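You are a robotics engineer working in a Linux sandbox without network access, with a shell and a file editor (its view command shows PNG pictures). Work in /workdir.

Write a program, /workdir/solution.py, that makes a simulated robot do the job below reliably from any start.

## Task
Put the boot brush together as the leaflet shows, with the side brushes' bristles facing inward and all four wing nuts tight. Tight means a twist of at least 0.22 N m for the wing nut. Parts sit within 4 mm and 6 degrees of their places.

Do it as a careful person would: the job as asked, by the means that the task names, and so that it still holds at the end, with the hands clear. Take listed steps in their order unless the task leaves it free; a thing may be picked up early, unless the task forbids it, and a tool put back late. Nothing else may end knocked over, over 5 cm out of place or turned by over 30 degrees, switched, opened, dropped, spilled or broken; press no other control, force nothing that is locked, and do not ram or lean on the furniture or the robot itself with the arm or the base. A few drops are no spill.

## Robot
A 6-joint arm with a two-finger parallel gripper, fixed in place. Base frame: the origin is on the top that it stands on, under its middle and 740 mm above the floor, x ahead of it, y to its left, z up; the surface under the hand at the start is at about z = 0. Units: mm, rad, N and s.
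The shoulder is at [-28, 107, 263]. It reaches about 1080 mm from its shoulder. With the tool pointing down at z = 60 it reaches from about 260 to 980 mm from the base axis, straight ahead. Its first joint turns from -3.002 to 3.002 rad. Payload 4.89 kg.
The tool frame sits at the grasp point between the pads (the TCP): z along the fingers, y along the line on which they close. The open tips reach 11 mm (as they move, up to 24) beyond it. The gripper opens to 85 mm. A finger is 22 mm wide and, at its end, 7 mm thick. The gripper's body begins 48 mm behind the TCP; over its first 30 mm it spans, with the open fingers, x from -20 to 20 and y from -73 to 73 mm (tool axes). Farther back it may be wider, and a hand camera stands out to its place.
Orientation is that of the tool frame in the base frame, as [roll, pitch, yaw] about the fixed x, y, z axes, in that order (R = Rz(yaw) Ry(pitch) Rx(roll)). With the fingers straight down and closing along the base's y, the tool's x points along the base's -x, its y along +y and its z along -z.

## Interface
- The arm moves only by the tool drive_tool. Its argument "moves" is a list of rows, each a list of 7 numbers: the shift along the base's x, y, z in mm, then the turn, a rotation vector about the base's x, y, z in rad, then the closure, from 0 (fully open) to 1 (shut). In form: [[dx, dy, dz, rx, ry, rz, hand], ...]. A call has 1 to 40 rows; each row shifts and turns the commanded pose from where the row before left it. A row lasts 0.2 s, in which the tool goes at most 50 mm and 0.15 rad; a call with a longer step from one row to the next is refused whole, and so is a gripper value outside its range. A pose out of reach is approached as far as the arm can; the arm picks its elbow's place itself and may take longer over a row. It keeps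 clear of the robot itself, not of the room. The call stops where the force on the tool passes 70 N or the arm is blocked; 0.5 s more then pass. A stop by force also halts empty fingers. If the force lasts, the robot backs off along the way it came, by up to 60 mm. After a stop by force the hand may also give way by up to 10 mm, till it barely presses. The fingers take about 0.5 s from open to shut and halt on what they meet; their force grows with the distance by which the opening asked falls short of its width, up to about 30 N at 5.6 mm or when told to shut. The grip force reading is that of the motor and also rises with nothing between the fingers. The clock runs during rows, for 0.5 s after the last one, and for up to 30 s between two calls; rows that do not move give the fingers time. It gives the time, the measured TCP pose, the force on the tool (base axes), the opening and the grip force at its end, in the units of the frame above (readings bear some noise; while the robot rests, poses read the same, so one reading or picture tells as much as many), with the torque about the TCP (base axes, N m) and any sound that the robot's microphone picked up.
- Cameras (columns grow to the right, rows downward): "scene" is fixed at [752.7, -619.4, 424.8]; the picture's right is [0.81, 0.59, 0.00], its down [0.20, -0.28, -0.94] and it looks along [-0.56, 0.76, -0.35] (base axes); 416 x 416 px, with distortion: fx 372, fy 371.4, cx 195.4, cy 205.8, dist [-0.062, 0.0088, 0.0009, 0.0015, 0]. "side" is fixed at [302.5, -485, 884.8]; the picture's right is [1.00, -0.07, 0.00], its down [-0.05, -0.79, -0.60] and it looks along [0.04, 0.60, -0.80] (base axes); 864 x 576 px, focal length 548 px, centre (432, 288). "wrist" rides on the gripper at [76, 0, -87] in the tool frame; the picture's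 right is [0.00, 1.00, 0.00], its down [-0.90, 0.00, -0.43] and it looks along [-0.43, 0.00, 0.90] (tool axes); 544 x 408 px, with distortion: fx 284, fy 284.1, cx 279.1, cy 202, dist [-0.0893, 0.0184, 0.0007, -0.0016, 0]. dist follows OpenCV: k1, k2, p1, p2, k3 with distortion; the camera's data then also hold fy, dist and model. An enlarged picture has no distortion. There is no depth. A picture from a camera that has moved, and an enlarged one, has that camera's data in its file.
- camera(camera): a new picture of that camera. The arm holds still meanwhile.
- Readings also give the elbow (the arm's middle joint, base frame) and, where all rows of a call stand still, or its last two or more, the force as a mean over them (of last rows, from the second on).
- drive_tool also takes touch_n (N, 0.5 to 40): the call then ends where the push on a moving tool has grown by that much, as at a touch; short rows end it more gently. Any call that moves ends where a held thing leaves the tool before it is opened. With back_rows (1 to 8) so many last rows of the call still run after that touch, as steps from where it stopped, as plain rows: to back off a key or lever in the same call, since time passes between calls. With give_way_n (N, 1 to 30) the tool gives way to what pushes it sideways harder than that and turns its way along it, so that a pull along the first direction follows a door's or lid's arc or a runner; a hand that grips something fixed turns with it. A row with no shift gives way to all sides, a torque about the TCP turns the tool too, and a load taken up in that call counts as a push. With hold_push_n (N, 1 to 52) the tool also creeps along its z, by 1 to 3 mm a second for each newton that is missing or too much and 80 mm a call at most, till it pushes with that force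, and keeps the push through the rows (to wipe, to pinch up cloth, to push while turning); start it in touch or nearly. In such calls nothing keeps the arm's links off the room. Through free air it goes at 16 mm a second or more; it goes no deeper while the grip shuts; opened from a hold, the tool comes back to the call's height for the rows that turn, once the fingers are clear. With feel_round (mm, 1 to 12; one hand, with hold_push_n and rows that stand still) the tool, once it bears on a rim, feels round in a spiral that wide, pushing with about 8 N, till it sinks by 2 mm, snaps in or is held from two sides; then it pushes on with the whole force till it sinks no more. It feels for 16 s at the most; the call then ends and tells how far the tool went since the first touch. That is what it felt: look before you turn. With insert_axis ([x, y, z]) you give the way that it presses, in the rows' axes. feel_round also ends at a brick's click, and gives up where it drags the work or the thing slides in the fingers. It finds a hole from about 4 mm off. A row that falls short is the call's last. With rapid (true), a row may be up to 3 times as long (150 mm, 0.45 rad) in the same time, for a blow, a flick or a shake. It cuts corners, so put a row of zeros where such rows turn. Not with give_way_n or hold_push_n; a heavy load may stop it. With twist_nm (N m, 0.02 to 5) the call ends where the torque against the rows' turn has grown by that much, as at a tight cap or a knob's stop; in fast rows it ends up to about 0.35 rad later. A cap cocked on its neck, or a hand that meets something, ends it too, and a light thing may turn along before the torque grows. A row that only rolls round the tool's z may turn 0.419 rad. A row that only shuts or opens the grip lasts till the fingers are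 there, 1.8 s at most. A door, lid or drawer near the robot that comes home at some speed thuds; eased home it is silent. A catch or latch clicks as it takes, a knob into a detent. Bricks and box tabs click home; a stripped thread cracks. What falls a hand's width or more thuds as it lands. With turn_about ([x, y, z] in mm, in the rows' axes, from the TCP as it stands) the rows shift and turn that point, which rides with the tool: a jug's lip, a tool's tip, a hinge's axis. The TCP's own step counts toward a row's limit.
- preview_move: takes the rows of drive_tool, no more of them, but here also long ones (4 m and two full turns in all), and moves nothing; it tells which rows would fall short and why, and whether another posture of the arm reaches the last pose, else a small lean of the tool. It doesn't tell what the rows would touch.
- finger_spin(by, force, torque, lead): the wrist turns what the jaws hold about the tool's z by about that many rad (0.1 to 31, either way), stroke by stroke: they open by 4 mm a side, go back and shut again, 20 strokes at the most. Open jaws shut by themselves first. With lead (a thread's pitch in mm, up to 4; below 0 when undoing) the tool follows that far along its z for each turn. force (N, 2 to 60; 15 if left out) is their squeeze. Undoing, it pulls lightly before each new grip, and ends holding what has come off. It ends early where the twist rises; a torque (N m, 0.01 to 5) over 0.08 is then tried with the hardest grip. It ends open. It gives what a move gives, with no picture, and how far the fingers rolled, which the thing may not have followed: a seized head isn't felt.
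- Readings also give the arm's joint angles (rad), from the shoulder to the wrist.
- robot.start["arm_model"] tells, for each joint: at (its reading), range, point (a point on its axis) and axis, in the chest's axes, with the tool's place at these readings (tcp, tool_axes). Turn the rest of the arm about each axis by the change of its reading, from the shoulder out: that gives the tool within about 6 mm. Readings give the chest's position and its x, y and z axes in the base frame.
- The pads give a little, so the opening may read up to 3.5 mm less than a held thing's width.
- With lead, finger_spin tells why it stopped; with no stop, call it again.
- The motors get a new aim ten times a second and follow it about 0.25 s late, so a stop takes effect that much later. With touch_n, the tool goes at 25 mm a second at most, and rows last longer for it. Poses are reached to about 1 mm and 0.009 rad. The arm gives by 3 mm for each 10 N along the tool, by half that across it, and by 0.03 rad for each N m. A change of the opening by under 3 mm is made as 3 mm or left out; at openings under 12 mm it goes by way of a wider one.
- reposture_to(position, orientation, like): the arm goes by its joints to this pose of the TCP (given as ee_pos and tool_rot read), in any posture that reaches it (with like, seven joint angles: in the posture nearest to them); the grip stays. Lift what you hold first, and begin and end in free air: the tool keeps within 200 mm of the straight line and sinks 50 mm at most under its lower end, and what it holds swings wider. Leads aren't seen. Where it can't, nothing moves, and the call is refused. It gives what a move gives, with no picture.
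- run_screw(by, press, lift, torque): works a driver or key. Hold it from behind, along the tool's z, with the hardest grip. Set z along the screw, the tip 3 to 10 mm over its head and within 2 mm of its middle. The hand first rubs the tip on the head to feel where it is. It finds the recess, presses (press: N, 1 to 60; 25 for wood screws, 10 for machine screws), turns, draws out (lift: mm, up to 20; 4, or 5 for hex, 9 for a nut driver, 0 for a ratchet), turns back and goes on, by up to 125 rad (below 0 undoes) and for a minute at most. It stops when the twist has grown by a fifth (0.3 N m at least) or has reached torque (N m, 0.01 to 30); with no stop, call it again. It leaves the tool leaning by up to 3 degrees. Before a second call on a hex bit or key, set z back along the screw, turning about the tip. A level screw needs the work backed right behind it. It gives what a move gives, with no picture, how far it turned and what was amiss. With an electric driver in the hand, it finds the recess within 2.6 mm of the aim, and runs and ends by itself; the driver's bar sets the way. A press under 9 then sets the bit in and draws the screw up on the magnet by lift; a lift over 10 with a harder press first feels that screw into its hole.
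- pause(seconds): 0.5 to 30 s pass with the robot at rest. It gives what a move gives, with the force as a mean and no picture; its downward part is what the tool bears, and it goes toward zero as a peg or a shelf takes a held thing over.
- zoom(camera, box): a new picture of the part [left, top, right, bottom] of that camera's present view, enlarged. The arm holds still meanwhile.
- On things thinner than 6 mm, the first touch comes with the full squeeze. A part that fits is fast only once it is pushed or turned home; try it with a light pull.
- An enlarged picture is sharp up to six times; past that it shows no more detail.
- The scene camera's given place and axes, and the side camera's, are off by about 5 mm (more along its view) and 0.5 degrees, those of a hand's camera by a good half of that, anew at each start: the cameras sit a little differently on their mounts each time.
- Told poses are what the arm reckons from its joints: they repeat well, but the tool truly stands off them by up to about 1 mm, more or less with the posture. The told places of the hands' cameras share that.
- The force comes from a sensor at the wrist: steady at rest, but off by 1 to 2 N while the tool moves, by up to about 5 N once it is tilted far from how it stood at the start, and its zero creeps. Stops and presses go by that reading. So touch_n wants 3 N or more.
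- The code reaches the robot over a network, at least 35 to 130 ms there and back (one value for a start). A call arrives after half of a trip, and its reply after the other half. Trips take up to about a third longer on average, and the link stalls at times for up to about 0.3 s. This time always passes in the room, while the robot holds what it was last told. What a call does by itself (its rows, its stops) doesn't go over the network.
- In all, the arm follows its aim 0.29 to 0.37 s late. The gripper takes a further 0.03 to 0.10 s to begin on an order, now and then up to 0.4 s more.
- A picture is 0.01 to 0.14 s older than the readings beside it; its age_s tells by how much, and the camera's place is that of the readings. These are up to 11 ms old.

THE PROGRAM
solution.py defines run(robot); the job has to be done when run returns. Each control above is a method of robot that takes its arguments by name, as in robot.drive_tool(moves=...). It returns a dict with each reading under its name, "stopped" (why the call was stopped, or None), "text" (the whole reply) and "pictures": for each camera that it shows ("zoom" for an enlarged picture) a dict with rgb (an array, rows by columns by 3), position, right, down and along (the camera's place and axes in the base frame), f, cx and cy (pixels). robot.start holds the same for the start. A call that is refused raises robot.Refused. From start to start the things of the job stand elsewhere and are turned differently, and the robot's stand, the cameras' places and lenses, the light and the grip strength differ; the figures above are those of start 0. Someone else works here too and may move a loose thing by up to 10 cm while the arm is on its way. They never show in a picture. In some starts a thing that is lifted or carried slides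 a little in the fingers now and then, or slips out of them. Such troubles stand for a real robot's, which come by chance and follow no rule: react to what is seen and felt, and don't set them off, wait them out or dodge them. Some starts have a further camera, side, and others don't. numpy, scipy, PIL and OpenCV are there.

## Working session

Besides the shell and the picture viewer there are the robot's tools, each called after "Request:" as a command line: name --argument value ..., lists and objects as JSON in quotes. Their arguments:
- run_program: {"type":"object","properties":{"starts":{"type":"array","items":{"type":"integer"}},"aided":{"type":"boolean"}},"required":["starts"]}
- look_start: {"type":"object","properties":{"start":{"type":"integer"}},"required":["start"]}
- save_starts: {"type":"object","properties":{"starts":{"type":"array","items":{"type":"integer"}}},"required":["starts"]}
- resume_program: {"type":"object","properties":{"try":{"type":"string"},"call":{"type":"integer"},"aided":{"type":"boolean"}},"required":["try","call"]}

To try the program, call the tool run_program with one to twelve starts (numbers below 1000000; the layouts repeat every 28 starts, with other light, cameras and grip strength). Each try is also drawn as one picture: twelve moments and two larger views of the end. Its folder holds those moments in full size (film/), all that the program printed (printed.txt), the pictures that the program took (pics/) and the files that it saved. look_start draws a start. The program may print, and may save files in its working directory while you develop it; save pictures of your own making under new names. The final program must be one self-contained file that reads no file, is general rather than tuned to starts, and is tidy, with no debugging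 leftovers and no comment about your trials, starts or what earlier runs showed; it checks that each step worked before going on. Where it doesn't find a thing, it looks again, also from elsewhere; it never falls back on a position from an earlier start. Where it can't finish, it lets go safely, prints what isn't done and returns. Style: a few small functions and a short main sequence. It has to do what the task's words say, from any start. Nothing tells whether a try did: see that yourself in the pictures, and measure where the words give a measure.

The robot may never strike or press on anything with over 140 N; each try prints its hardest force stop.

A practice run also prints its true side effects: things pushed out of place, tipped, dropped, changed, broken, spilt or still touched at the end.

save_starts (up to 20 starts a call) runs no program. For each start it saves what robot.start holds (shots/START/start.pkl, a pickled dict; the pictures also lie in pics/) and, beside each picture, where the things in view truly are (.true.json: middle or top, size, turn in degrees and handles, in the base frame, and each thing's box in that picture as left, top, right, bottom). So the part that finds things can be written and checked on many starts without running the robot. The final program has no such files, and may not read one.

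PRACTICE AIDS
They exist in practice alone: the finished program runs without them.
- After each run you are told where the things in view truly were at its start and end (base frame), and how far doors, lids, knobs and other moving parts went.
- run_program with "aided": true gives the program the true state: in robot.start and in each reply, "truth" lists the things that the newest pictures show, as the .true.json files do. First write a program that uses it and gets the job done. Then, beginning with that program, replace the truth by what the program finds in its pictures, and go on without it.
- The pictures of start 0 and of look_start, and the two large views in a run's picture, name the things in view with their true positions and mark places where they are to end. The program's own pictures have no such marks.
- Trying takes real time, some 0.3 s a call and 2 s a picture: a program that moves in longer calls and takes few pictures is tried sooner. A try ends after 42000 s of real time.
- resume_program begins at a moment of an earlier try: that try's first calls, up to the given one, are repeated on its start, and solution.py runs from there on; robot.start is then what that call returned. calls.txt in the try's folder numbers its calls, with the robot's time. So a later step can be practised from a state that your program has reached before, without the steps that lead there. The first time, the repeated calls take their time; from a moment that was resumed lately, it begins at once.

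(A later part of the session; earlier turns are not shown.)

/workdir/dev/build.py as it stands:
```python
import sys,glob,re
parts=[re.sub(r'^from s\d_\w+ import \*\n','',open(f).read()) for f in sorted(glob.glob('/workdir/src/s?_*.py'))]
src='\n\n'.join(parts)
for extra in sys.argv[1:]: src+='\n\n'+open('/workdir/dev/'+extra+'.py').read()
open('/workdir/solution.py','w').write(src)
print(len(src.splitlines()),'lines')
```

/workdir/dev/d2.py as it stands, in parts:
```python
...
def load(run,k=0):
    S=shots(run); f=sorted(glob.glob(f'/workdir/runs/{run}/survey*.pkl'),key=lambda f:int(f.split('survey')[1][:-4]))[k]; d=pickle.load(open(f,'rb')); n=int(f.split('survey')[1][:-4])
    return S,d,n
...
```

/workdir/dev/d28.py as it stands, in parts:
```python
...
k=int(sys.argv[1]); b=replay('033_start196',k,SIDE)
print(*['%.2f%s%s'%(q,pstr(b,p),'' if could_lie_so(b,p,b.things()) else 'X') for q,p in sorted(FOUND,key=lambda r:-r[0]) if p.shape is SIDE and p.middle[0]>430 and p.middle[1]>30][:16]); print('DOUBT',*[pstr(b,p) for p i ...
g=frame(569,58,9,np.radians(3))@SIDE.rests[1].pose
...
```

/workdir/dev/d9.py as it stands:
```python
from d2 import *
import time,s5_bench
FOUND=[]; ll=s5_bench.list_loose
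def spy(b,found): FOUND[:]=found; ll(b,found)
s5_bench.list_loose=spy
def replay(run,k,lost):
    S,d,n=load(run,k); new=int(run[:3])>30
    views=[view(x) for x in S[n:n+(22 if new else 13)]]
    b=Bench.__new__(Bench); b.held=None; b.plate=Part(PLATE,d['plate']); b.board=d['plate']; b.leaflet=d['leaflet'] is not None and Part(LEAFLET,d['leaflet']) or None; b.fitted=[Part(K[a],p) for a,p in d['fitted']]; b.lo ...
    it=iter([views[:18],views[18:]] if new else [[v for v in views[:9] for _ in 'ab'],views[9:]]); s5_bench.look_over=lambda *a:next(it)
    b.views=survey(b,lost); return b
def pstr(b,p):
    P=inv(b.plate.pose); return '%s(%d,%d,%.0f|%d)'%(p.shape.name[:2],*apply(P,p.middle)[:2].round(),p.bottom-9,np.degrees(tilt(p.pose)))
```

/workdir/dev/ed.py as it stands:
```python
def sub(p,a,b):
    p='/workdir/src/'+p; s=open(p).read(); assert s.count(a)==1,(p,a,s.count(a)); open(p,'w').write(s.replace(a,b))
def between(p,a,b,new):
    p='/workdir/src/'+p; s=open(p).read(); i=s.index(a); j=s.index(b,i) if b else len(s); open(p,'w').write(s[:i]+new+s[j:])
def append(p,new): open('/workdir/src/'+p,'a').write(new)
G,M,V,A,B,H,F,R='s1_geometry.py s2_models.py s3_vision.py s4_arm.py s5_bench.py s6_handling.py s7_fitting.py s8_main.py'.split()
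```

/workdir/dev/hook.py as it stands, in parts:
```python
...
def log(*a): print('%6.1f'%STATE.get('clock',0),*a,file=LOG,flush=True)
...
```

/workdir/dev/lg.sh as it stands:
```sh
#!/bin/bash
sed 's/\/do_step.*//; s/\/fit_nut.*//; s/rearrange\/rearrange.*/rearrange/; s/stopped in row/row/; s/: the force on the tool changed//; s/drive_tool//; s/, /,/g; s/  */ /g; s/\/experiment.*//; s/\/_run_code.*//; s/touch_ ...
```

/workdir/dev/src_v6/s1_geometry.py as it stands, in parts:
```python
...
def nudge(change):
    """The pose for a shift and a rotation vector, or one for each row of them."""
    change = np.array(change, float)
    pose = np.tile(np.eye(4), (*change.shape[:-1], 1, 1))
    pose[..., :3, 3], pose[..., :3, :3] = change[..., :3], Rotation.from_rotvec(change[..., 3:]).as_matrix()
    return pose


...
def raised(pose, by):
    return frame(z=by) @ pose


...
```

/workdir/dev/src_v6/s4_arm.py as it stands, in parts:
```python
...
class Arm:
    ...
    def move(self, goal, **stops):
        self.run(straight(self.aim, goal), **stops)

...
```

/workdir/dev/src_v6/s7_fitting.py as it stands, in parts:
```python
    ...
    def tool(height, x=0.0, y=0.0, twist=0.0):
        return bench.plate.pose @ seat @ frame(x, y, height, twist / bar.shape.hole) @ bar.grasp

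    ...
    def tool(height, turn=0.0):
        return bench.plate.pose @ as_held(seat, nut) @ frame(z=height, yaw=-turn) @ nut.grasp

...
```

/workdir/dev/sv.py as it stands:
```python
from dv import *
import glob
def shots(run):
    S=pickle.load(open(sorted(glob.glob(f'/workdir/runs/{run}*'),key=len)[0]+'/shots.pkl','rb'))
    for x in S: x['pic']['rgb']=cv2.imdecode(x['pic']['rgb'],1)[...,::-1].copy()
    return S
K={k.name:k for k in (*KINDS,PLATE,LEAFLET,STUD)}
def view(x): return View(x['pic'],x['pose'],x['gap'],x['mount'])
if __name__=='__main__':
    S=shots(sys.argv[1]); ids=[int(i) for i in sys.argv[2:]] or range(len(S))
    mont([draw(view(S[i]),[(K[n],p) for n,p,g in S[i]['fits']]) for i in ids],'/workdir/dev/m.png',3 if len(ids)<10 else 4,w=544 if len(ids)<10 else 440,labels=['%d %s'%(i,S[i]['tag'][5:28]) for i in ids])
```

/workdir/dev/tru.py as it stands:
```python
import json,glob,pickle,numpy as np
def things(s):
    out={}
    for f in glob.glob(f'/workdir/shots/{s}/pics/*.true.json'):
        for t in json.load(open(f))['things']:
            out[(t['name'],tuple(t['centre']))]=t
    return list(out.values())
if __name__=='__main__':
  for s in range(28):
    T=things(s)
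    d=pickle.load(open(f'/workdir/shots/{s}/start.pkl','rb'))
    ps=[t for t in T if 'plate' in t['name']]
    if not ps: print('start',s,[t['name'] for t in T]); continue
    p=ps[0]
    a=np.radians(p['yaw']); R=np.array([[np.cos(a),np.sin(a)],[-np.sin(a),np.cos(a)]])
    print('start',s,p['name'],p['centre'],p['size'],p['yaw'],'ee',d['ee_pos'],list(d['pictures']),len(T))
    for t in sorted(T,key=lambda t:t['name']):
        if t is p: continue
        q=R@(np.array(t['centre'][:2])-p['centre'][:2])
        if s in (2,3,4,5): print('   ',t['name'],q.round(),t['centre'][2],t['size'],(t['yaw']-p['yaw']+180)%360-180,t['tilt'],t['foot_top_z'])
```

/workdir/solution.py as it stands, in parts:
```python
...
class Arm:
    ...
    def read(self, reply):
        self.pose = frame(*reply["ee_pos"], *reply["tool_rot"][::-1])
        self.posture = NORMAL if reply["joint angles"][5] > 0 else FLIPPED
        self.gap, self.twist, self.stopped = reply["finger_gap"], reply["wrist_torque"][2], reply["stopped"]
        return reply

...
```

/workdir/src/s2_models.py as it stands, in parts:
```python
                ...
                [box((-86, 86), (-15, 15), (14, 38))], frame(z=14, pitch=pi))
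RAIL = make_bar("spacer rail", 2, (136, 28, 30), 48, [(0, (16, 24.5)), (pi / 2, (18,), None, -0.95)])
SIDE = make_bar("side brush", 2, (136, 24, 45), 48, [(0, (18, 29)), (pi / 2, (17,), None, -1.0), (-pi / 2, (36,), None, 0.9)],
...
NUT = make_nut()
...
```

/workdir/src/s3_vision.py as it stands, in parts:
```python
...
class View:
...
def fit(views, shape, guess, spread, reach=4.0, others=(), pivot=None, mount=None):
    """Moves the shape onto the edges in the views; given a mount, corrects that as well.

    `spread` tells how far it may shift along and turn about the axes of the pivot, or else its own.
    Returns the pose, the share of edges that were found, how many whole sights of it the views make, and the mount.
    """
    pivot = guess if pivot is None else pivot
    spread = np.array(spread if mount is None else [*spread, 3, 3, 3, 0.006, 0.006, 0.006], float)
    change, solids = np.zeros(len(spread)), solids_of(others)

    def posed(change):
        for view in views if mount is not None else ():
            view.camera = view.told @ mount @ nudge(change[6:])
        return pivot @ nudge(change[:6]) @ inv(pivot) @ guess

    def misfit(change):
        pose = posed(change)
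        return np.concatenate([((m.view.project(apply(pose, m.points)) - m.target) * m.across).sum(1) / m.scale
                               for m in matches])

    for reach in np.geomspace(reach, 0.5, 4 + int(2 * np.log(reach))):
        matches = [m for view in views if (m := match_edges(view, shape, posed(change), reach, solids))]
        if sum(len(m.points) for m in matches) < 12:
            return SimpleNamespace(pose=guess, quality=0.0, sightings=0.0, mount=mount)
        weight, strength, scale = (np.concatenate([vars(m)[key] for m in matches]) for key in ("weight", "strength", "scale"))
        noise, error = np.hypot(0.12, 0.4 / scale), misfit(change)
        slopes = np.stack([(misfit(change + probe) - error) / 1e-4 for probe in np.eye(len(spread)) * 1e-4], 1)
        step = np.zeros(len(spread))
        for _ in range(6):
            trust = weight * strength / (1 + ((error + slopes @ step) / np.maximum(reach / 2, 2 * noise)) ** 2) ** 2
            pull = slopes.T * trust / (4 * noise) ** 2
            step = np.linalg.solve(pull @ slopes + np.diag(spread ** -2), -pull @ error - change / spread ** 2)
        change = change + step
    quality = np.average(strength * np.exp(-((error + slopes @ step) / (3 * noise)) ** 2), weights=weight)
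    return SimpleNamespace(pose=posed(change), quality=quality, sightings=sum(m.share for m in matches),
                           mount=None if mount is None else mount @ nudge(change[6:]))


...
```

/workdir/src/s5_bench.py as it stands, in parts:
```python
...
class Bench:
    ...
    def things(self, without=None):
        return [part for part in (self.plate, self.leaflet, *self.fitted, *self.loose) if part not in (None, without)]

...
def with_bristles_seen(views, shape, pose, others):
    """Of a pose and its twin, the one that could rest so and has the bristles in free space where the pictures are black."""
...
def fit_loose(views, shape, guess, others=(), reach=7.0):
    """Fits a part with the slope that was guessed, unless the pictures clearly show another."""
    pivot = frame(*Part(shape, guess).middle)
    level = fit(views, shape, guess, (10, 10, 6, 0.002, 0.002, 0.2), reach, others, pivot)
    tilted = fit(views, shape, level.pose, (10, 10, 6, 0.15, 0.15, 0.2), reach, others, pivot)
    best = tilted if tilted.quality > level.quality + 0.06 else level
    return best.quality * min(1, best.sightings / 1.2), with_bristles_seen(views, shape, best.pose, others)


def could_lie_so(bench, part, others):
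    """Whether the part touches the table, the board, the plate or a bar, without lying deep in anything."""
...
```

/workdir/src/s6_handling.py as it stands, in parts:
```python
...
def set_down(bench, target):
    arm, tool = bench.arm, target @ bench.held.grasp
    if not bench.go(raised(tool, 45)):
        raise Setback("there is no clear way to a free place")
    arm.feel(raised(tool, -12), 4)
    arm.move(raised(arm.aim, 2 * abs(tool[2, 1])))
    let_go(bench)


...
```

```bash
cd /workdir; awk '$1>880 && $1<1480' runs/037_start207/log.txt | grep -v "fit plate\|free_hand" | cut -c1-200 | sed 's# [a-z_]*/[a-z_]*/.*##; s/the force on the tool changed//' | head -50
```

```text
 886.1 INSPECT spac(279,-167,-3.0|-179|90) shots 124
 899.5 fit spacer rail [126] q 0.81 d [-0.46  0.01 -0.09  0.01  0.3  -0.  ] ['pick_up', 'rearrange']
 906.1 #561 drive_tool {'touch_n': 5} ->  [408.6, -90.2, 54.0] F [-0.2, -1.1, 0.0] M [0.18, -0.02, -0.02] gap 46.1 
 938.2 #579 drive_tool {'touch_n': 4} -> stopped in row 18:  [398.1, -95.3, 44.5] F [-3.1, -1.6, 1.0] M [0.12, -0.06, -0.17] gap 29.9 
 943.2 #582 drive_tool {'touch_n': 15} ->  [379.6, -112.9, 46.4] F [-3.0, -1.3, 0.8] M [0.08, -0.09, -0.21] gap 35.1 
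 944.1 REARRANGE spac(279,-167,-3.0|-179|90) True gap 29.9 -> spac(279,-156,-0.0|179|35)
 951.2 INSPECT spac(278,-144,-1.7|-1|89) shots 127
 959.6 fit spacer rail [129] q 0.66 d [ 0.48  0.    0.16  0.   -0.26  0.  ] ['pick_up', 'rearrange']
 965.6 #597 drive_tool {'touch_n': 5} ->  [423.4, -69.3, 48.4] F [0.1, -1.0, -0.1] M [0.16, 0.02, -0.01] gap 46.1 
 987.5 #609 drive_tool {'touch_n': 4} -> stopped in row 15:  [400.3, -94.5, 44.0] F [-2.6, -1.7, 0.9] M [0.07, -0.05, -0.2] gap 29.9 
 992.5 #612 drive_tool {'touch_n': 15} ->  [382.8, -111.8, 45.8] F [-2.6, -0.9, 1.0] M [0.02, -0.04, -0.22] gap 35.1 
 993.4 REARRANGE spac(278,-144,-1.7|-1|89) True gap 29.9 -> spac(279,-156,0.0|179|35)
1000.5 INSPECT spac(279,-112,8.0|179|83) shots 130
1000.5 REARRANGE spac(279,-112,8.0|179|83) False gap 29.9 -> spac(279,-112,8.0|179|83)
1009.4 INSPECT spac(277,-112,7.2|179|83) shots 132
1009.4 REARRANGE spac(277,-112,7.2|179|83) False gap 29.9 -> spac(277,-112,7.2|179|83)
1028.8 #629 drive_tool {'touch_n': 5} ->  [385.2, 16.4, 44.0] F [-0.3, -1.0, 0.0] M [0.17, -0.04, -0.02] gap 0.0 
1033.5 #630 drive_tool {'touch_n': 10} ->  [430.6, -29.2, 43.9] F [-0.2, -0.8, -0.8] M [0.12, -0.01, -0.01] gap 0.0 
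1035.6 PUSH spac(277,-112,7.2|179|83) True
1044.1 INSPECT spac(277,-112,9.1|179|83) shots 134
1044.1 REARRANGE spac(277,-112,9.1|179|83) False gap 29.9 -> spac(277,-112,9.1|179|83)
1063.0 #642 drive_tool {'touch_n': 5} ->  [384.2, 17.6, 45.3] F [-0.1, -1.1, -0.2] M [0.18, -0.02, -0.01] gap 0.0 
1067.8 #643 drive_tool {'touch_n': 10} ->  [430.1, -27.9, 44.8] F [-0.4, -0.6, -0.6] M [0.09, -0.04, -0.01] gap 0.0 
1069.8 PUSH spac(277,-112,9.1|179|83) True
1078.3 INSPECT spac(277,-112,8.8|179|83) shots 136
1078.3 REARRANGE spac(277,-112,8.8|179|83) False gap 29.9 -> spac(277,-112,8.8|179|83)
1095.2 #655 drive_tool {'touch_n': 5} ->  [383.5, 18.1, 44.8] F [0.0, -1.1, 0.0] M [0.18, 0.01, -0.01] gap 0.0 
1099.9 #656 drive_tool {'touch_n': 10} ->  [428.0, -26.7, 44.0] F [-0.3, -0.6, -0.4] M [0.09, -0.04, -0.01] gap 0.0 
1102.0 PUSH spac(277,-112,8.8|179|83) True
1110.4 INSPECT spac(277,-112,8.3|179|83) shots 138
1110.4 REARRANGE spac(277,-112,8.3|179|83) False gap 29.9 -> spac(277,-112,8.3|179|83)
1128.0 #668 drive_tool {'touch_n': 5} ->  [382.3, 19.5, 43.4] F [0.1, -1.2, -0.3] M [0.19, 0.02, -0.01] gap 0.0 
1132.7 #669 drive_tool {'touch_n': 10} ->  [427.7, -26.1, 43.2] F [-0.2, -0.7, -0.8] M [0.11, 0.0, -0.01] gap 0.0 
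1134.8 PUSH spac(277,-112,8.3|179|83) True
1143.2 INSPECT spac(277,-112,7.7|179|83) shots 140
1143.2 REARRANGE spac(277,-112,7.7|179|83) False gap 29.9 -> spac(277,-112,7.7|179|83)
1162.3 #681 drive_tool {'touch_n': 5} ->  [381.8, 20.0, 42.5] F [0.4, -0.8, 0.1] M [0.13, 0.05, -0.02] gap 0.0 
1167.0 #682 drive_tool {'touch_n': 10} ->  [427.2, -24.9, 42.4] F [-0.5, -0.7, -0.8] M [0.14, -0.06, -0.01] gap 0.0 
1169.1 PUSH spac(277,-112,7.7|179|83) True
1177.5 INSPECT spac(277,-112,9.1|179|83) shots 142
1177.5 REARRANGE spac(277,-112,9.1|179|83) False gap 29.9 -> spac(277,-112,9.1|179|83)
1195.2 #694 drive_tool {'touch_n': 5} ->  [381.2, 21.1, 44.2] F [0.1, -0.8, -0.1] M [0.16, 0.0, -0.01] gap 0.0 
1199.9 #695 drive_tool {'touch_n': 10} ->  [426.5, -23.8, 43.7] F [0.0, -0.7, -0.5] M [0.12, -0.01, -0.04] gap 0.0 
1202.2 PUSH spac(277,-112,9.1|179|83) True
1207.8 INSPECT spac(65,101,-6.5|0|90) shots 144
1207.8 REARRANGE spac(65,101,-6.5|0|90) False gap None -> spac(65,101,-6.5|0|90)
1207.8 PUSH spac(65,101,-6.5|0|90) False
1233.3 INSPECT-FAILED spac(-320,32,1.1|89|90) shots 146
1244.6 INSPECT-FAILED spac(262,29,43.0|-90|80) shots 148
1257.4 INSPECT-FAILED spac(-226,24,-2.5|89|89) shots 150
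```

```bash
cd /workdir/dev; cat sv2.py | head -20; python3 sv2.py 037_start207:127,128,130,131,132,144; awk '$1>1250 && $1<1500' ../runs/037_start207/log.txt | grep -E "SURVEY|INSPECT|REARR|FITTED" | cut -c1-150
```

```text
from sv import *
ims=[];labs=[]
for a in sys.argv[1:]:
    run,ids=a.split(':'); S=shots(run)
    for i in map(int,ids.split(',')):
        ims.append(draw(view(S[i]),[(K[n],p) for n,p,g in S[i]['fits']])); labs.append('%s %d %s'%(run[4:],i,S[i]['tag'][:18]))
mont(ims,'/workdir/dev/m.png',3 if len(ims)<10 else 4,w=544 if len(ims)<10 else 410,labels=labs)
1257.4 INSPECT-FAILED spac(-226,24,-2.5|89|89) shots 150
1267.1 INSPECT-FAILED spac(-218,-327,-12.2|43|68) shots 152
1278.4 INSPECT-FAILED spac(-103,16,31.5|-90|0) shots 154
1343.5 SURVEY shots 156 cpu 185 spac(280,-142,-0.4|0|90)
1381.8 INSPECT spac(280,-143,-1.5|0|90) shots 178
1426.6 REARRANGE spac(280,-143,-1.5|0|90) True gap 29.9 -> spac(280,-155,0.0|-179|35)
1433.7 INSPECT spac(274,-168,-0.4|179|0) shots 181
1489.3 FITTED spacer rail call 857 real 2815
1495.6 INSPECT side(272,30,-0.1|90|0) shots 186
```

View /workdir/dev/m.png

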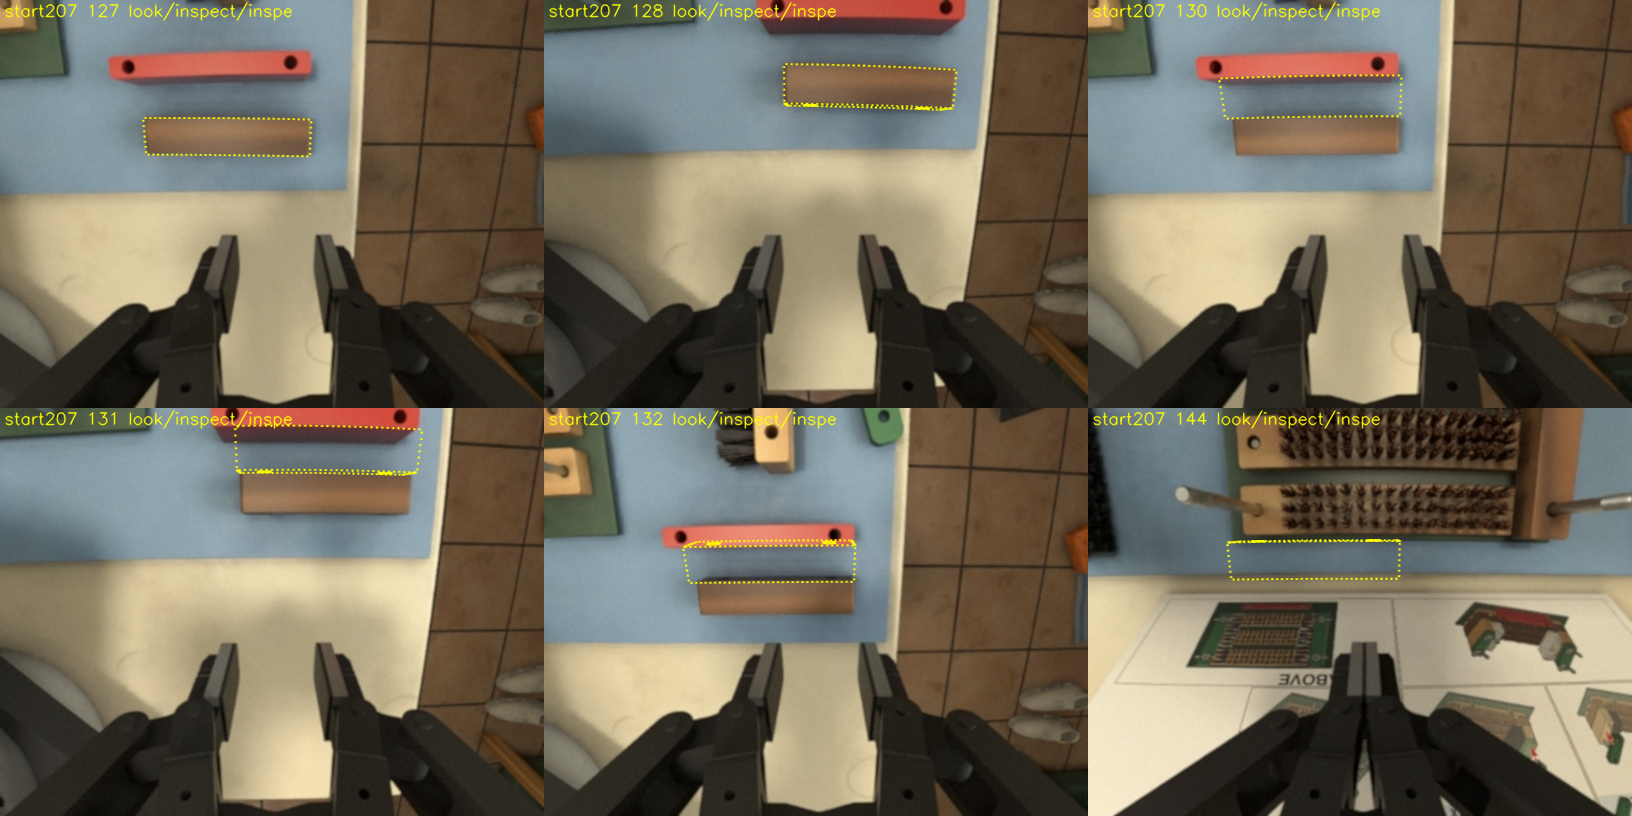

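```bash
cd /workdir/dev; cat > p42.py <<'EOF'
from ed import *
sub(V,'''    Returns the pose, the share of edges that were found, how many whole sights of it the views make, and the mount.
''','''    Returns the pose, the share of its edges and of its ends that were found, how many whole sights of it the views
    make, and the mount.
''')
sub(V,'quality=0.0, sightings=0.0','quality=0.0, ends=0.0, sightings=0.0')
sub(V,'''    quality = np.average(strength * np.exp(-((error + slopes @ step) / (3 * noise)) ** 2), weights=weight)
    return SimpleNamespace(pose=posed(change), quality=quality, sightings=sum(m.share for m in matches),
                           mount=None if mount is None else mount @ nudge(change[6:]))
''','''    found = strength * np.exp(-((error + slopes @ step) / (3 * noise)) ** 2)
    along = np.concatenate([abs(m.points[:, 0]) for m in matches])
    return SimpleNamespace(pose=posed(change), quality=np.average(found, weights=weight),
                           ends=found[along > along.max() - 1].mean(), sightings=sum(m.share for m in matches),
                           mount=None if mount is None else mount @ nudge(change[6:]))
''')
sub(H,'''    arm.move(raised(arm.aim, 2 * abs(tool[2, 1])))
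''','''    if bench.held.shape is NUT:
        arm.move(raised(arm.aim, 2 * abs(tool[2, 1])))
''')
sub(M,'(pi / 2, (18,), None, -0.95)','(pi / 2, (19,), None, -0.98)')
EOF
python3 p42.py; cat > d29.py <<'EOF'
from d2 import *
import glob,re,pickle
for f in sorted(glob.glob('/workdir/runs/0[23]*/log.txt')):
    run=f.split('/')[-2]; S=None
    for l in open(f):
        m=re.search(r'INSPECT (sole|spac|side|top |mud )\(.*\|(\d+)\) shots (\d+)',l)
        if m and int(m[2])>45:
            try: S=S or pickle.load(open('/workdir/runs/%s/shots.pkl'%run,'rb'))
            except Exception: break
            n=int(m[3]); vs=[view(x) for x in S[n:n+2]]; name,pose,_=S[n]['fits'][-1]
            r=fit(vs,K[name],pose,(.3,.3,.3,.001,.001,.002),1.2); print(run,l.split('INSPECT')[1].strip(),'q %.2f ends %.2f'%(r.quality,r.ends))
EOF
python3 d29.py
```

```text
021_start50 spac(-203,28,-0.2|-110|90) shots 51 q 0.00 ends 0.00
021_start50 spac(320,-155,-1.6|0|90) shots 54 q 0.00 ends 0.00
023_start0 sole(-43,130,2.3|-178|89) shots 55 q 0.00 ends 0.00
023_start0 sole(-35,129,3.0|-178|88) shots 77 q 0.00 ends 0.00
023_start0 sole(-407,-28,-5.7|-90|93) shots 95 q 0.00 ends 0.00
023_start0 sole(-394,-133,-4.2|89|96) shots 113 q 0.00 ends 0.00
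023_start0 sole(3,109,-6.8|0|96) shots 131 q 0.00 ends 0.00
023_start13 sole(-2,-35,6.7|179|88) shots 41 q 0.00 ends 0.00
023_start13 sole(-2,-35,5.5|179|88) shots 57 q 0.00 ends 0.00
023_start13 sole(-32,28,45.5|-90|90) shots 60 q 0.00 ends 0.00
023_start13 sole(31,32,45.9|91|91) shots 63 q 0.00 ends 0.00
023_start13 sole(31,31,45.2|88|91) shots 66 q 0.00 ends 0.00
023_start13 sole(32,31,46.6|92|90) shots 69 q 0.00 ends 0.00
023_start13 sole(33,31,46.8|89|91) shots 72 q 0.00 ends 0.00
023_start13 sole(27,29,47.3|89|97) shots 88 q 0.00 ends 0.00
023_start21 sole(63,-117,-0.3|-169|109) shots 57 q 0.00 ends 0.00
023_start21 sole(1,30,44.8|-86|179) shots 60 q 0.00 ends 0.00
023_start21 sole(-31,29,43.4|-89|85) shots 63 q 0.00 ends 0.00
023_start21 sole(-10,31,45.5|90|90) shots 79 q 0.00 ends 0.00
023_start21 sole(10,29,42.9|-89|86) shots 82 q 0.00 ends 0.00
023_start21 sole(9,28,45.6|-89|82) shots 98 q 0.00 ends 0.00
023_start21 sole(9,29,44.1|-89|82) shots 114 q 0.00 ends 0.00
023_start21 sole(405,-67,-12.8|89|93) shots 130 q 0.00 ends 0.00
023_start21 sole(30,30,44.6|90|90) shots 146 q 0.00 ends 0.00
023_start21 sole(11,27,44.2|-90|87) shots 149 q 0.00 ends 0.00
034_start196 side(292,49,-2.3|-135|90) shots 49 q 0.00 ends 0.00
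034_start196 sole(319,-177,1.9|-2|89) shots 81 q 0.00 ends 0.00
034_start196 sole(321,-142,-1.0|179|96) shots 84 q 0.00 ends 0.00
034_start200 side(254,10,-1.7|89|89) shots 49 q 0.00 ends 0.00
034_start200 sole(334,-162,-0.7|47|95) shots 106 q 0.00 ends 0.00
034_start200 sole(318,-175,-0.4|0|96) shots 109 q 0.00 ends 0.00
034_start200 sole(322,-174,-1.7|0|96) shots 112 q 0.00 ends 0.00
034_start200 sole(321,-174,-1.9|0|96) shots 115 q 0.00 ends 0.00
034_start207 side(254,10,-1.8|90|90) shots 49 q 0.00 ends 0.00
034_start207 side(259,39,-5.4|-45|84) shots 52 q 0.00 ends 0.00
037_start196 sole(321,-168,-1.8|0|96) shots 59 q 0.00 ends 0.00
037_start196 side(373,-268,-7.5|89|88) shots 132 q 0.00 ends 0.00
037_start196 side(374,-269,-7.8|89|88) shots 134 q 0.00 ends 0.00
037_start196 side(279,-175,-0.4|-179|90) shots 159 q 0.00 ends 0.00
037_start196 mud (277,-113,-1.4|0|90) shots 228 q 0.00 ends 0.00
037_start207 sole(281,-166,-2.7|0|98) shots 86 q 0.00 ends 0.00
037_start207 spac(279,-167,-3.0|-179|90) shots 124 q 0.00 ends 0.00
037_start207 spac(278,-144,-1.7|-1|89) shots 127 q 0.00 ends 0.00
037_start207 spac(279,-112,8.0|179|83) shots 130 q 0.00 ends 0.00
037_start207 spac(277,-112,7.2|179|83) shots 132 q 0.00 ends 0.00
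037_start207 spac(277,-112,9.1|179|83) shots 134 q 0.00 ends 0.00
037_start207 spac(277,-112,8.8|179|83) shots 136 q 0.00 ends 0.00
037_start207 spac(277,-112,8.3|179|83) shots 138 q 0.00 ends 0.00
037_start207 spac(277,-112,7.7|179|83) shots 140 q 0.00 ends 0.00
037_start207 spac(277,-112,9.1|179|83) shots 142 q 0.00 ends 0.00
037_start207 spac(65,101,-6.5|0|90) shots 144 q 0.00 ends 0.00
037_start207 spac(280,-143,-1.5|0|90) shots 178 q 0.00 ends 0.00
037_start207 side(-21,58,39.5|-179|89) shots 211 q 0.00 ends 0.00
037_start207 side(280,-174,-1.1|179|89) shots 241 q 0.00 ends 0.00
037_start207 side(281,-174,-1.1|179|89) shots 243 q 0.00 ends 0.00
037_start207 mud (280,-110,-1.9|0|90) shots 316 q 0.00 ends 0.00
037_start214 sole(-319,-164,-1.8|0|97) shots 63 q 0.00 ends 0.00
037_start214 spac(211,-156,-1.5|88|90) shots 126 q 0.00 ends 0.00
037_start214 side(255,-100,-0.3|89|90) shots 164 q 0.00 ends 0.00
037_start214 side(254,-100,-1.2|89|90) shots 166 q 0.00 ends 0.00
```

```bash
cd /workdir/dev; cat d2.py sv.py | head -40; grep -n "^def fit" -A45 ../src/s3_vision.py | tail -22
```

```text
from sv import *
import glob,resource
def load(run,k=0):
    S=shots(run); f=sorted(glob.glob(f'/workdir/runs/{run}/survey*.pkl'),key=lambda f:int(f.split('survey')[1][:-4]))[k]; d=pickle.load(open(f,'rb')); n=int(f.split('survey')[1][:-4])
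    return S,d,n
def blk(views,shape,pose):
        points = apply(pose @ shape.boxes[-1], list(product(np.linspace(-0.8, 0.8, 7), repeat=3)))
        body, votes = [faces(pose @ shape.boxes[0])], [[0.3]]
        for view in views:
            black = view.sample(view.project(points)[None])[0].mean(1) < 0.5 * np.median(view.image[::8, ::8])
            votes.append(np.where(hidden(points, view.eye, body), 0.3, black)[view.shows(points)])
        return np.concatenate(votes).mean().round(2)
if __name__=='__main__':
  for run in ('018_start8','018_start7','018_start26','018_start15','018_start1'):
    S,d,n=load(run); views=[view(x) for x in S[n:n+9]]
    print(run,[(m[:4],float(blk(views,K[m],p)),float(blk(views,K[m],p@K[m].twin))) for m,p in d['loose'] if 'brush' in m])
    views=[view(x) for x in S[n+9:n+11]]; print('   ',[(m[:4],float(blk(views,K[m],p)),float(blk(views,K[m],p@K[m].twin))) for m,p in d['loose'] if 'sole' in m])
  S,d,n=load('018_start8',1); views=[view(x) for x in S[n:n+13]]
  t=time.time(); vol=EdgeVolume(EdgeMap(views,d['plate']@frame(0,-100,-9),(960,720),2.5),np.concatenate([d['plate']@PLATE.boxes,d['leaflet']@LEAFLET.boxes])); print(time.time()-t,len(vol.clear))
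  for sh in (SOLE,RAIL,NUT):
    t=time.time(); res=[(k,i,*fit_loose(views,sh,g,(),4)) for k,r in enumerate(sh.rests) for i,g in enumerate(vol.candidates(sh,r.pose)[:15])]
    print(sh.name,'%.0fs'%(time.time()-t),[(k,i,round(float(q),2),apply(inv(d['plate']),p.middle).round().tolist()) for k,i,q,p in sorted(res,key=lambda r:-r[2])[:8]])
  print(resource.getrusage(0).ru_maxrss/1e3)
from dv import *
import glob
def shots(run):
    S=pickle.load(open(sorted(glob.glob(f'/workdir/runs/{run}*'),key=len)[0]+'/shots.pkl','rb'))
    for x in S: x['pic']['rgb']=cv2.imdecode(x['pic']['rgb'],1)[...,::-1].copy()
    return S
K={k.name:k for k in (*KINDS,PLATE,LEAFLET,STUD)}
def view(x): return View(x['pic'],x['pose'],x['gap'],x['mount'])
if __name__=='__main__':
    S=shots(sys.argv[1]); ids=[int(i) for i in sys.argv[2:]] or range(len(S))
    mont([draw(view(S[i]),[(K[n],p) for n,p,g in S[i]['fits']]) for i in ids],'/workdir/dev/m.png',3 if len(ids)<10 else 4,w=544 if len(ids)<10 else 440,labels=['%d %s'%(i,S[i]['tag'][5:28]) for i in ids])
112-            return SimpleNamespace(pose=guess, quality=0.0, ends=0.0, sightings=0.0, mount=mount)
113-        weight, strength, scale = (np.concatenate([vars(m)[key] for m in matches]) for key in ("weight", "strength", "scale"))
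114-        noise, error = np.hypot(0.12, 0.4 / scale), misfit(change)
115-        slopes = np.stack([(misfit(change + probe) - error) / 1e-4 for probe in np.eye(len(spread)) * 1e-4], 1)
116-        step = np.zeros(len(spread))
117-        for _ in range(6):
118-            trust = weight * strength / (1 + ((error + slopes @ step) / np.maximum(reach / 2, 2 * noise)) ** 2) ** 2
119-            pull = slopes.T * trust / (4 * noise) ** 2
120-            step = np.linalg.solve(pull @ slopes + np.diag(spread ** -2), -pull @ error - change / spread ** 2)
121-        change = change + step
122-    found = strength * np.exp(-((error + slopes @ step) / (3 * noise)) ** 2)
123-    along = np.concatenate([abs(m.points[:, 0]) for m in matches])
124-    return SimpleNamespace(pose=posed(change), quality=np.average(found, weights=weight),
125-                           ends=found[along > along.max() - 1].mean(), sightings=sum(m.share for m in matches),
126-                           mount=None if mount is None else mount @ nudge(change[6:]))
127-
128-
129-class EdgeMap:
130-    """What several views show of an area, seen from straight above at a range of heights."""
131-
132-    def __init__(self, views, area, size, cell=2.0):
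133-        self.views, self.area, self.cell, self.layer = views, area, cell, cache(self.directions)
```

```bash
cd /workdir/dev; sed -i "s#pickle.load(open('/workdir/runs/%s/shots.pkl'%run,'rb'))#shots(run)#" d29.py; python3 d29.py | sed 's/_start/ /; s/shots //'
```

```text
021 50 spac(-203,28,-0.2|-110|90) 51 q 0.76 ends 0.59
021 50 spac(320,-155,-1.6|0|90) 54 q 0.68 ends 0.74
023 0 sole(-43,130,2.3|-178|89) 55 q 0.56 ends 0.17
023 0 sole(-35,129,3.0|-178|88) 77 q 0.57 ends 0.20
023 0 sole(-407,-28,-5.7|-90|93) 95 q 0.62 ends 0.51
023 0 sole(-394,-133,-4.2|89|96) 113 q 0.38 ends 0.31
023 0 sole(3,109,-6.8|0|96) 131 q 0.62 ends 0.34
023 13 sole(-2,-35,6.7|179|88) 41 q 0.82 ends 0.73
023 13 sole(-2,-35,5.5|179|88) 57 q 0.80 ends 0.73
023 13 sole(-32,28,45.5|-90|90) 60 q 0.74 ends 0.46
023 13 sole(31,32,45.9|91|91) 63 q 0.78 ends 0.59
023 13 sole(31,31,45.2|88|91) 66 q 0.80 ends 0.61
023 13 sole(32,31,46.6|92|90) 69 q 0.77 ends 0.55
023 13 sole(33,31,46.8|89|91) 72 q 0.79 ends 0.59
023 13 sole(27,29,47.3|89|97) 88 q 0.79 ends 0.66
023 21 sole(63,-117,-0.3|-169|109) 57 q 0.76 ends 0.65
023 21 sole(1,30,44.8|-86|179) 60 q 0.86 ends 0.83
023 21 sole(-31,29,43.4|-89|85) 63 q 0.80 ends 0.74
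023 21 sole(-10,31,45.5|90|90) 79 q 0.78 ends 0.63
023 21 sole(10,29,42.9|-89|86) 82 q 0.80 ends 0.53
023 21 sole(9,28,45.6|-89|82) 98 q 0.75 ends 0.66
023 21 sole(9,29,44.1|-89|82) 114 q 0.77 ends 0.85
023 21 sole(405,-67,-12.8|89|93) 130 q 0.69 ends 0.47
023 21 sole(30,30,44.6|90|90) 146 q 0.77 ends 0.67
023 21 sole(11,27,44.2|-90|87) 149 q 0.76 ends 0.48
034 196 side(292,49,-2.3|-135|90) 49 q 0.78 ends 0.79
034 196 sole(319,-177,1.9|-2|89) 81 q 0.69 ends 0.50
034 196 sole(321,-142,-1.0|179|96) 84 q 0.74 ends 0.60
034 200 side(254,10,-1.7|89|89) 49 q 0.90 ends 0.79
034 200 sole(334,-162,-0.7|47|95) 106 q 0.82 ends 0.62
034 200 sole(318,-175,-0.4|0|96) 109 q 0.85 ends 0.67
034 200 sole(322,-174,-1.7|0|96) 112 q 0.86 ends 0.77
034 200 sole(321,-174,-1.9|0|96) 115 q 0.86 ends 0.74
034 207 side(254,10,-1.8|90|90) 49 q 0.80 ends 0.80
034 207 side(259,39,-5.4|-45|84) 52 q 0.60 ends 0.71
037 196 sole(321,-168,-1.8|0|96) 59 q 0.80 ends 0.76
037 196 side(373,-268,-7.5|89|88) 132 q 0.68 ends 0.24
037 196 side(374,-269,-7.8|89|88) 134 q 0.64 ends 0.27
037 196 side(279,-175,-0.4|-179|90) 159 q 0.77 ends 0.65
037 196 mud (277,-113,-1.4|0|90) 228 q 0.88 ends 0.67
037 207 sole(281,-166,-2.7|0|98) 86 q 0.69 ends 0.63
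037 207 spac(279,-167,-3.0|-179|90) 124 q 0.69 ends 0.70
037 207 spac(278,-144,-1.7|-1|89) 127 q 0.70 ends 0.77
037 207 spac(279,-112,8.0|179|83) 130 q 0.67 ends 0.12
037 207 spac(277,-112,7.2|179|83) 132 q 0.42 ends 0.06
037 207 spac(277,-112,9.1|179|83) 134 q 0.42 ends 0.05
037 207 spac(277,-112,8.8|179|83) 136 q 0.41 ends 0.05
037 207 spac(277,-112,8.3|179|83) 138 q 0.41 ends 0.06
037 207 spac(277,-112,7.7|179|83) 140 q 0.42 ends 0.06
037 207 spac(277,-112,9.1|179|83) 142 q 0.41 ends 0.04
037 207 spac(65,101,-6.5|0|90) 144 q 0.75 ends 0.24
037 207 spac(280,-143,-1.5|0|90) 178 q 0.74 ends 0.60
037 207 side(-21,58,39.5|-179|89) 211 q 0.65 ends 0.56
037 207 side(280,-174,-1.1|179|89) 241 q 0.80 ends 0.71
037 207 side(281,-174,-1.1|179|89) 243 q 0.74 ends 0.66
037 207 mud (280,-110,-1.9|0|90) 316 q 0.88 ends 0.73
037 214 sole(-319,-164,-1.8|0|97) 63 q 0.70 ends 0.68
037 214 spac(211,-156,-1.5|88|90) 126 q 0.77 ends 0.91
037 214 side(255,-100,-0.3|89|90) 164 q 0.80 ends 0.76
037 214 side(254,-100,-1.2|89|90) 166 q 0.80 ends 0.78
```

```bash
cd /workdir/dev; cat > p43.py <<'EOF'
from ed import *
sub(B,'''    """Fits a part with the slope that was guessed, unless the pictures clearly show another."""
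''','''    """Fits a part with the slope that was guessed, unless the pictures clearly show another.

    A fallen bar hides its holes, so its ends have to tell it from a mere strip between two edges.
    """
''')
sub(B,'''    return best.quality * min(1, best.sightings / 1.2), with_bristles_seen(views, shape, best.pose, others)
''','''    part = with_bristles_seen(views, shape, best.pose, others)
    quality = best.quality if shape is NUT or part.is_upright else min(best.quality, best.ends + 0.1)
    return quality * min(1, best.sightings / 1.2), part
''')
EOF
python3 p43.py; cat > d30.py <<'EOF'
from d9 import *
run=sys.argv[1]
for a in sys.argv[2:]:
    k,name=a.split(':'); sh=globals()[name]; b=replay(run,int(k),sh)
    print(run,a,*['%.2f%s%s'%(q,pstr(b,p),'L' if p in b.loose else '' if could_lie_so(b,p,b.things()) else 'X') for q,p in sorted(FOUND,key=lambda r:-r[0]) if p.shape is sh][:7],flush=True)
EOF
grep -h SURVEY ../runs/037_start{196,207,214}/log.txt | cut -c1-120; (OMP_NUM_THREADS=1 python3 d30.py 037_start196 3:SIDE 5:SCRAPER 1:SOLE > o1.txt &  OMP_NUM_THREADS=1 python3 d30.py 037_start207 3:RAIL 5:SIDE > o2.txt; OMP_NUM_THREADS=1 python3 d30.py 033_start196 2:SIDE >> o2.txt; wait); cat o1.txt o2.txt
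```

```text
  59.4 SURVEY shots 6 cpu 126 mud (270,-91,0.5|0|0) side(272,29,0.3|89|0) top (382,16,0.1|90|0) spac(191,30,-0.5|89|0) s
 227.7 SURVEY shots 27 cpu 182 sole(319,-170,-0.3|0|98) sole(0,-148,-0.2|0|0) sole(-246,-161,-1.7|0|0)
 621.9 SURVEY shots 70 cpu 182 spac(192,30,0.3|89|0) spac(-191,31,-2.7|89|6)
 880.5 SURVEY shots 105 cpu 152 side(-272,31,0.2|-90|0) side(366,-272,-14.3|87|74)
1113.2 SURVEY shots 137 cpu 159 side(280,-176,-0.8|-179|90)
2248.3 SURVEY shots 206 cpu 83 mud (278,-114,0.4|0|90)
  60.3 SURVEY shots 6 cpu 129 mud (270,-90,-0.6|0|0) spac(-193,17,-0.1|91|0) spac(181,39,-0.7|94|0) side(271,30,0.1|89|0
 246.1 SURVEY shots 29 cpu 174 sole(0,-148,-0.3|0|0) sole(-245,-162,0.0|0|0) sole(280,-165,-1.0|0|98)
 447.4 SURVEY shots 59 cpu 194 sole(-202,-140,-0.4|0|0) sole(280,-166,-1.7|0|98)
 789.3 SURVEY shots 97 cpu 155 spac(-193,17,-0.2|91|0) spac(280,-167,-1.3|-179|90)
1343.5 SURVEY shots 156 cpu 185 spac(280,-142,-0.4|0|90)
1612.4 SURVEY shots 189 cpu 198 side(-272,30,-0.5|-90|2) side(-15,57,39.6|-179|69)
1726.6 SURVEY shots 214 cpu 215 side(-272,30,-0.2|-89|1) side(282,-174,-3.1|0|89)
2967.2 SURVEY shots 294 cpu 100 mud (281,-110,-1.1|0|90)
  59.8 SURVEY shots 6 cpu 129 side(271,30,0.2|90|0) spac(191,30,-0.7|89|0) spac(-191,30,-0.2|89|0) top (350,30,-0.5|89|0
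 284.7 SURVEY shots 31 cpu 154 sole(0,-148,-0.9|0|1) sole(-319,-164,-1.1|0|97) sole(252,-143,-1.5|-179|0)
 623.9 SURVEY shots 69 cpu 231 sole(-246,-130,-0.8|2|0)
 838.8 SURVEY shots 99 cpu 135 spac(-191,30,-2.6|89|3) spac(212,-156,-0.1|-90|90)
1162.7 SURVEY shots 137 cpu 153 side(-273,30,-1.1|-89|2) side(255,-100,-0.9|89|90)
Still running in the background as job /tmp/bash_jobs.1000/fc0a5f6268f0 (pid 5216).
```

```bash
cd /workdir/dev; cat o1.txt o2.txt
```

```text
037_start196 3:SIDE 0.77si(-387,-168,86|105)X 0.70si(118,15,6|0)X 0.65si(-116,16,5|0)X 0.65si(387,30,97|104)X 0.63si(-379,100,113|75)X 0.62si(-272,31,0|0)L 0.62si(280,-176,-2|90)L
037_start196 5:SCRAPER 0.68mu(278,-114,1|90)L 0.68mu(278,-114,0|90)X 0.58mu(-17,67,1|89)X 0.56mu(2,67,0|89)X 0.51mu(-27,67,1|89)X 0.40mu(57,-67,-7|90)X 0.40mu(-60,-66,-11|98)X
037_start196 1:SOLE 0.73so(319,-170,-0|98)L 0.71so(320,-170,0|96)X 0.68so(0,-148,-1|0)L 0.67so(-246,-161,-2|0)L 0.66so(0,-148,-0|0)X 0.64so(0,-148,-2|2)X 0.63so(-245,-161,-2|0)X
037_start207 3:RAIL 0.74sp(-193,17,-0|0)L 0.72sp(-193,17,-1|1)X 0.71sp(357,51,-19|0)X 0.66sp(-285,30,12|4)X 0.64sp(280,-167,-3|90)L 0.63sp(285,30,14|3)X 0.63sp(280,-167,0|90)X
037_start207 5:SIDE 0.84si(-384,-173,96|77)X 0.74si(-273,30,-2|4)L 0.73si(-271,30,0|0)X 0.69si(385,29,98|104)X 0.66si(385,-35,96|75)X 0.65si(119,15,6|0)X 0.61si(384,31,102|104)X
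033_start196 2:SIDE 0.72si(164,-9,30|1)X 0.68si(397,-388,34|73)X 0.63si(388,-98,89|104)X 0.59si(399,27,86|113)X 0.59si(-381,-240,105|104)X 0.57si(-384,-240,95|104)X 0.56si(-387,34,87|105)X
```

```bash
cd /workdir; python3 dev/build.py; awk 'length>130' solution.py; python3 -m pyflakes solution.py 2>&1 | head; python3 - <<'EOF'
import ast,re
s=open('solution.py').read(); t=ast.parse(s)
names=[n.name for n in ast.walk(t) if isinstance(n,(ast.FunctionDef,ast.ClassDef))]+[x.id for n in t.body if isinstance(n,ast.Assign) for tg in n.targets for x in ast.walk(tg) if isinstance(x,ast.Name)]
print([n for n in names if len(re.findall(r'\b'+n+r'\b',s))<2])
EOF
grep -n "#" solution.py; tail -25 dev/off.py
```

```text
1446 lines
python3.13: No module named pyflakes
[]
18:# ---------------------------------------------------------------- geometry
95:# ---------------------------------------------------------------- models of the parts and the hand
239:# ---------------------------------------------------------------- vision
471:# ---------------------------------------------------------------- the arm
609:# ---------------------------------------------------------------- knowing the bench and moving over it
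881:# ---------------------------------------------------------------- picking up and putting down
1177:# ---------------------------------------------------------------- putting the parts on
1369:# ---------------------------------------------------------------- the job
def freeing_pushes(*a):
    for x in _fp(*a): LAST[:]=x; yield x
_pc=push_clear
def push_clear(b,part):
    was=pstr(b,part); r=_pc(b,part)
    if r: part.pose=frame(*LAST[1]*LAST[0][:3,0])@part.pose; EV.append('PUSH %s>%s'%(was,pstr(b,part)))
    return r
def job(st,seed=0):
    b=bench_for(st,seed); EV.clear(); t=time.time()
    for step,shape,seats in STEPS:
        try:
            seat=take(b,shape,seats,HUB_GRASPS,-2.38) if shape is NUT else take(b,shape,seats,[g for g in grasps_of(shape,shape.rests[:1],(0,.2,.4,.6)) if shows_hole(shape,g[0])])
            part=b.held
            if part.lean>.25: EV.append('%s lean %.1f'%(part.before,part.lean))
            for aside in sorted((-45,45),key=lambda y:-norm(apply(seat,[0,y,0])[:2]-[0,90])):
                if b.go(b.plate.pose@raised(seat,STUD_TOP+18-seat[2,3])@frame(y=aside)@part.grasp): break
            else: raise Setback('no line up')
            b.arm.move(b.plate.pose@seat@part.grasp); let_go(b)
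        except Setback as e:
            EV.append('FAIL %s: %s'%(e,[pstr(b,p) for p in b.loose if p.shape is shape])); b.held=None
            part=[p for p in b.loose if p.shape is shape][0]; seat=seats[0]; b.arm.move(raised(b.arm.aim,60))
        part.pose=b.plate.pose@seat; b.loose.remove(part); b.fitted.append(part)
    print(st,'%.0fs'%(time.time()-t),'flips',b.arm.robot.flips,'; '.join(EV),flush=True)
if __name__=='__main__':
    for st in map(int,sys.argv[1:]): job(st)
```

```bash
cd /workdir/dev; cp ../solution.py final_c.py; rm -rf src_v7; cp -r ../src src_v7; export OMP_NUM_THREADS=1; (python3 off.py $(seq 0 13) > o1.txt 2>&1 & python3 off.py $(seq 14 27) > o2.txt 2>&1; wait); cat o1.txt o2.txt | wc -l; grep -c "FAIL\|Error" o1.txt o2.txt
```

```text
28
o1.txt:0
o2.txt:0
```

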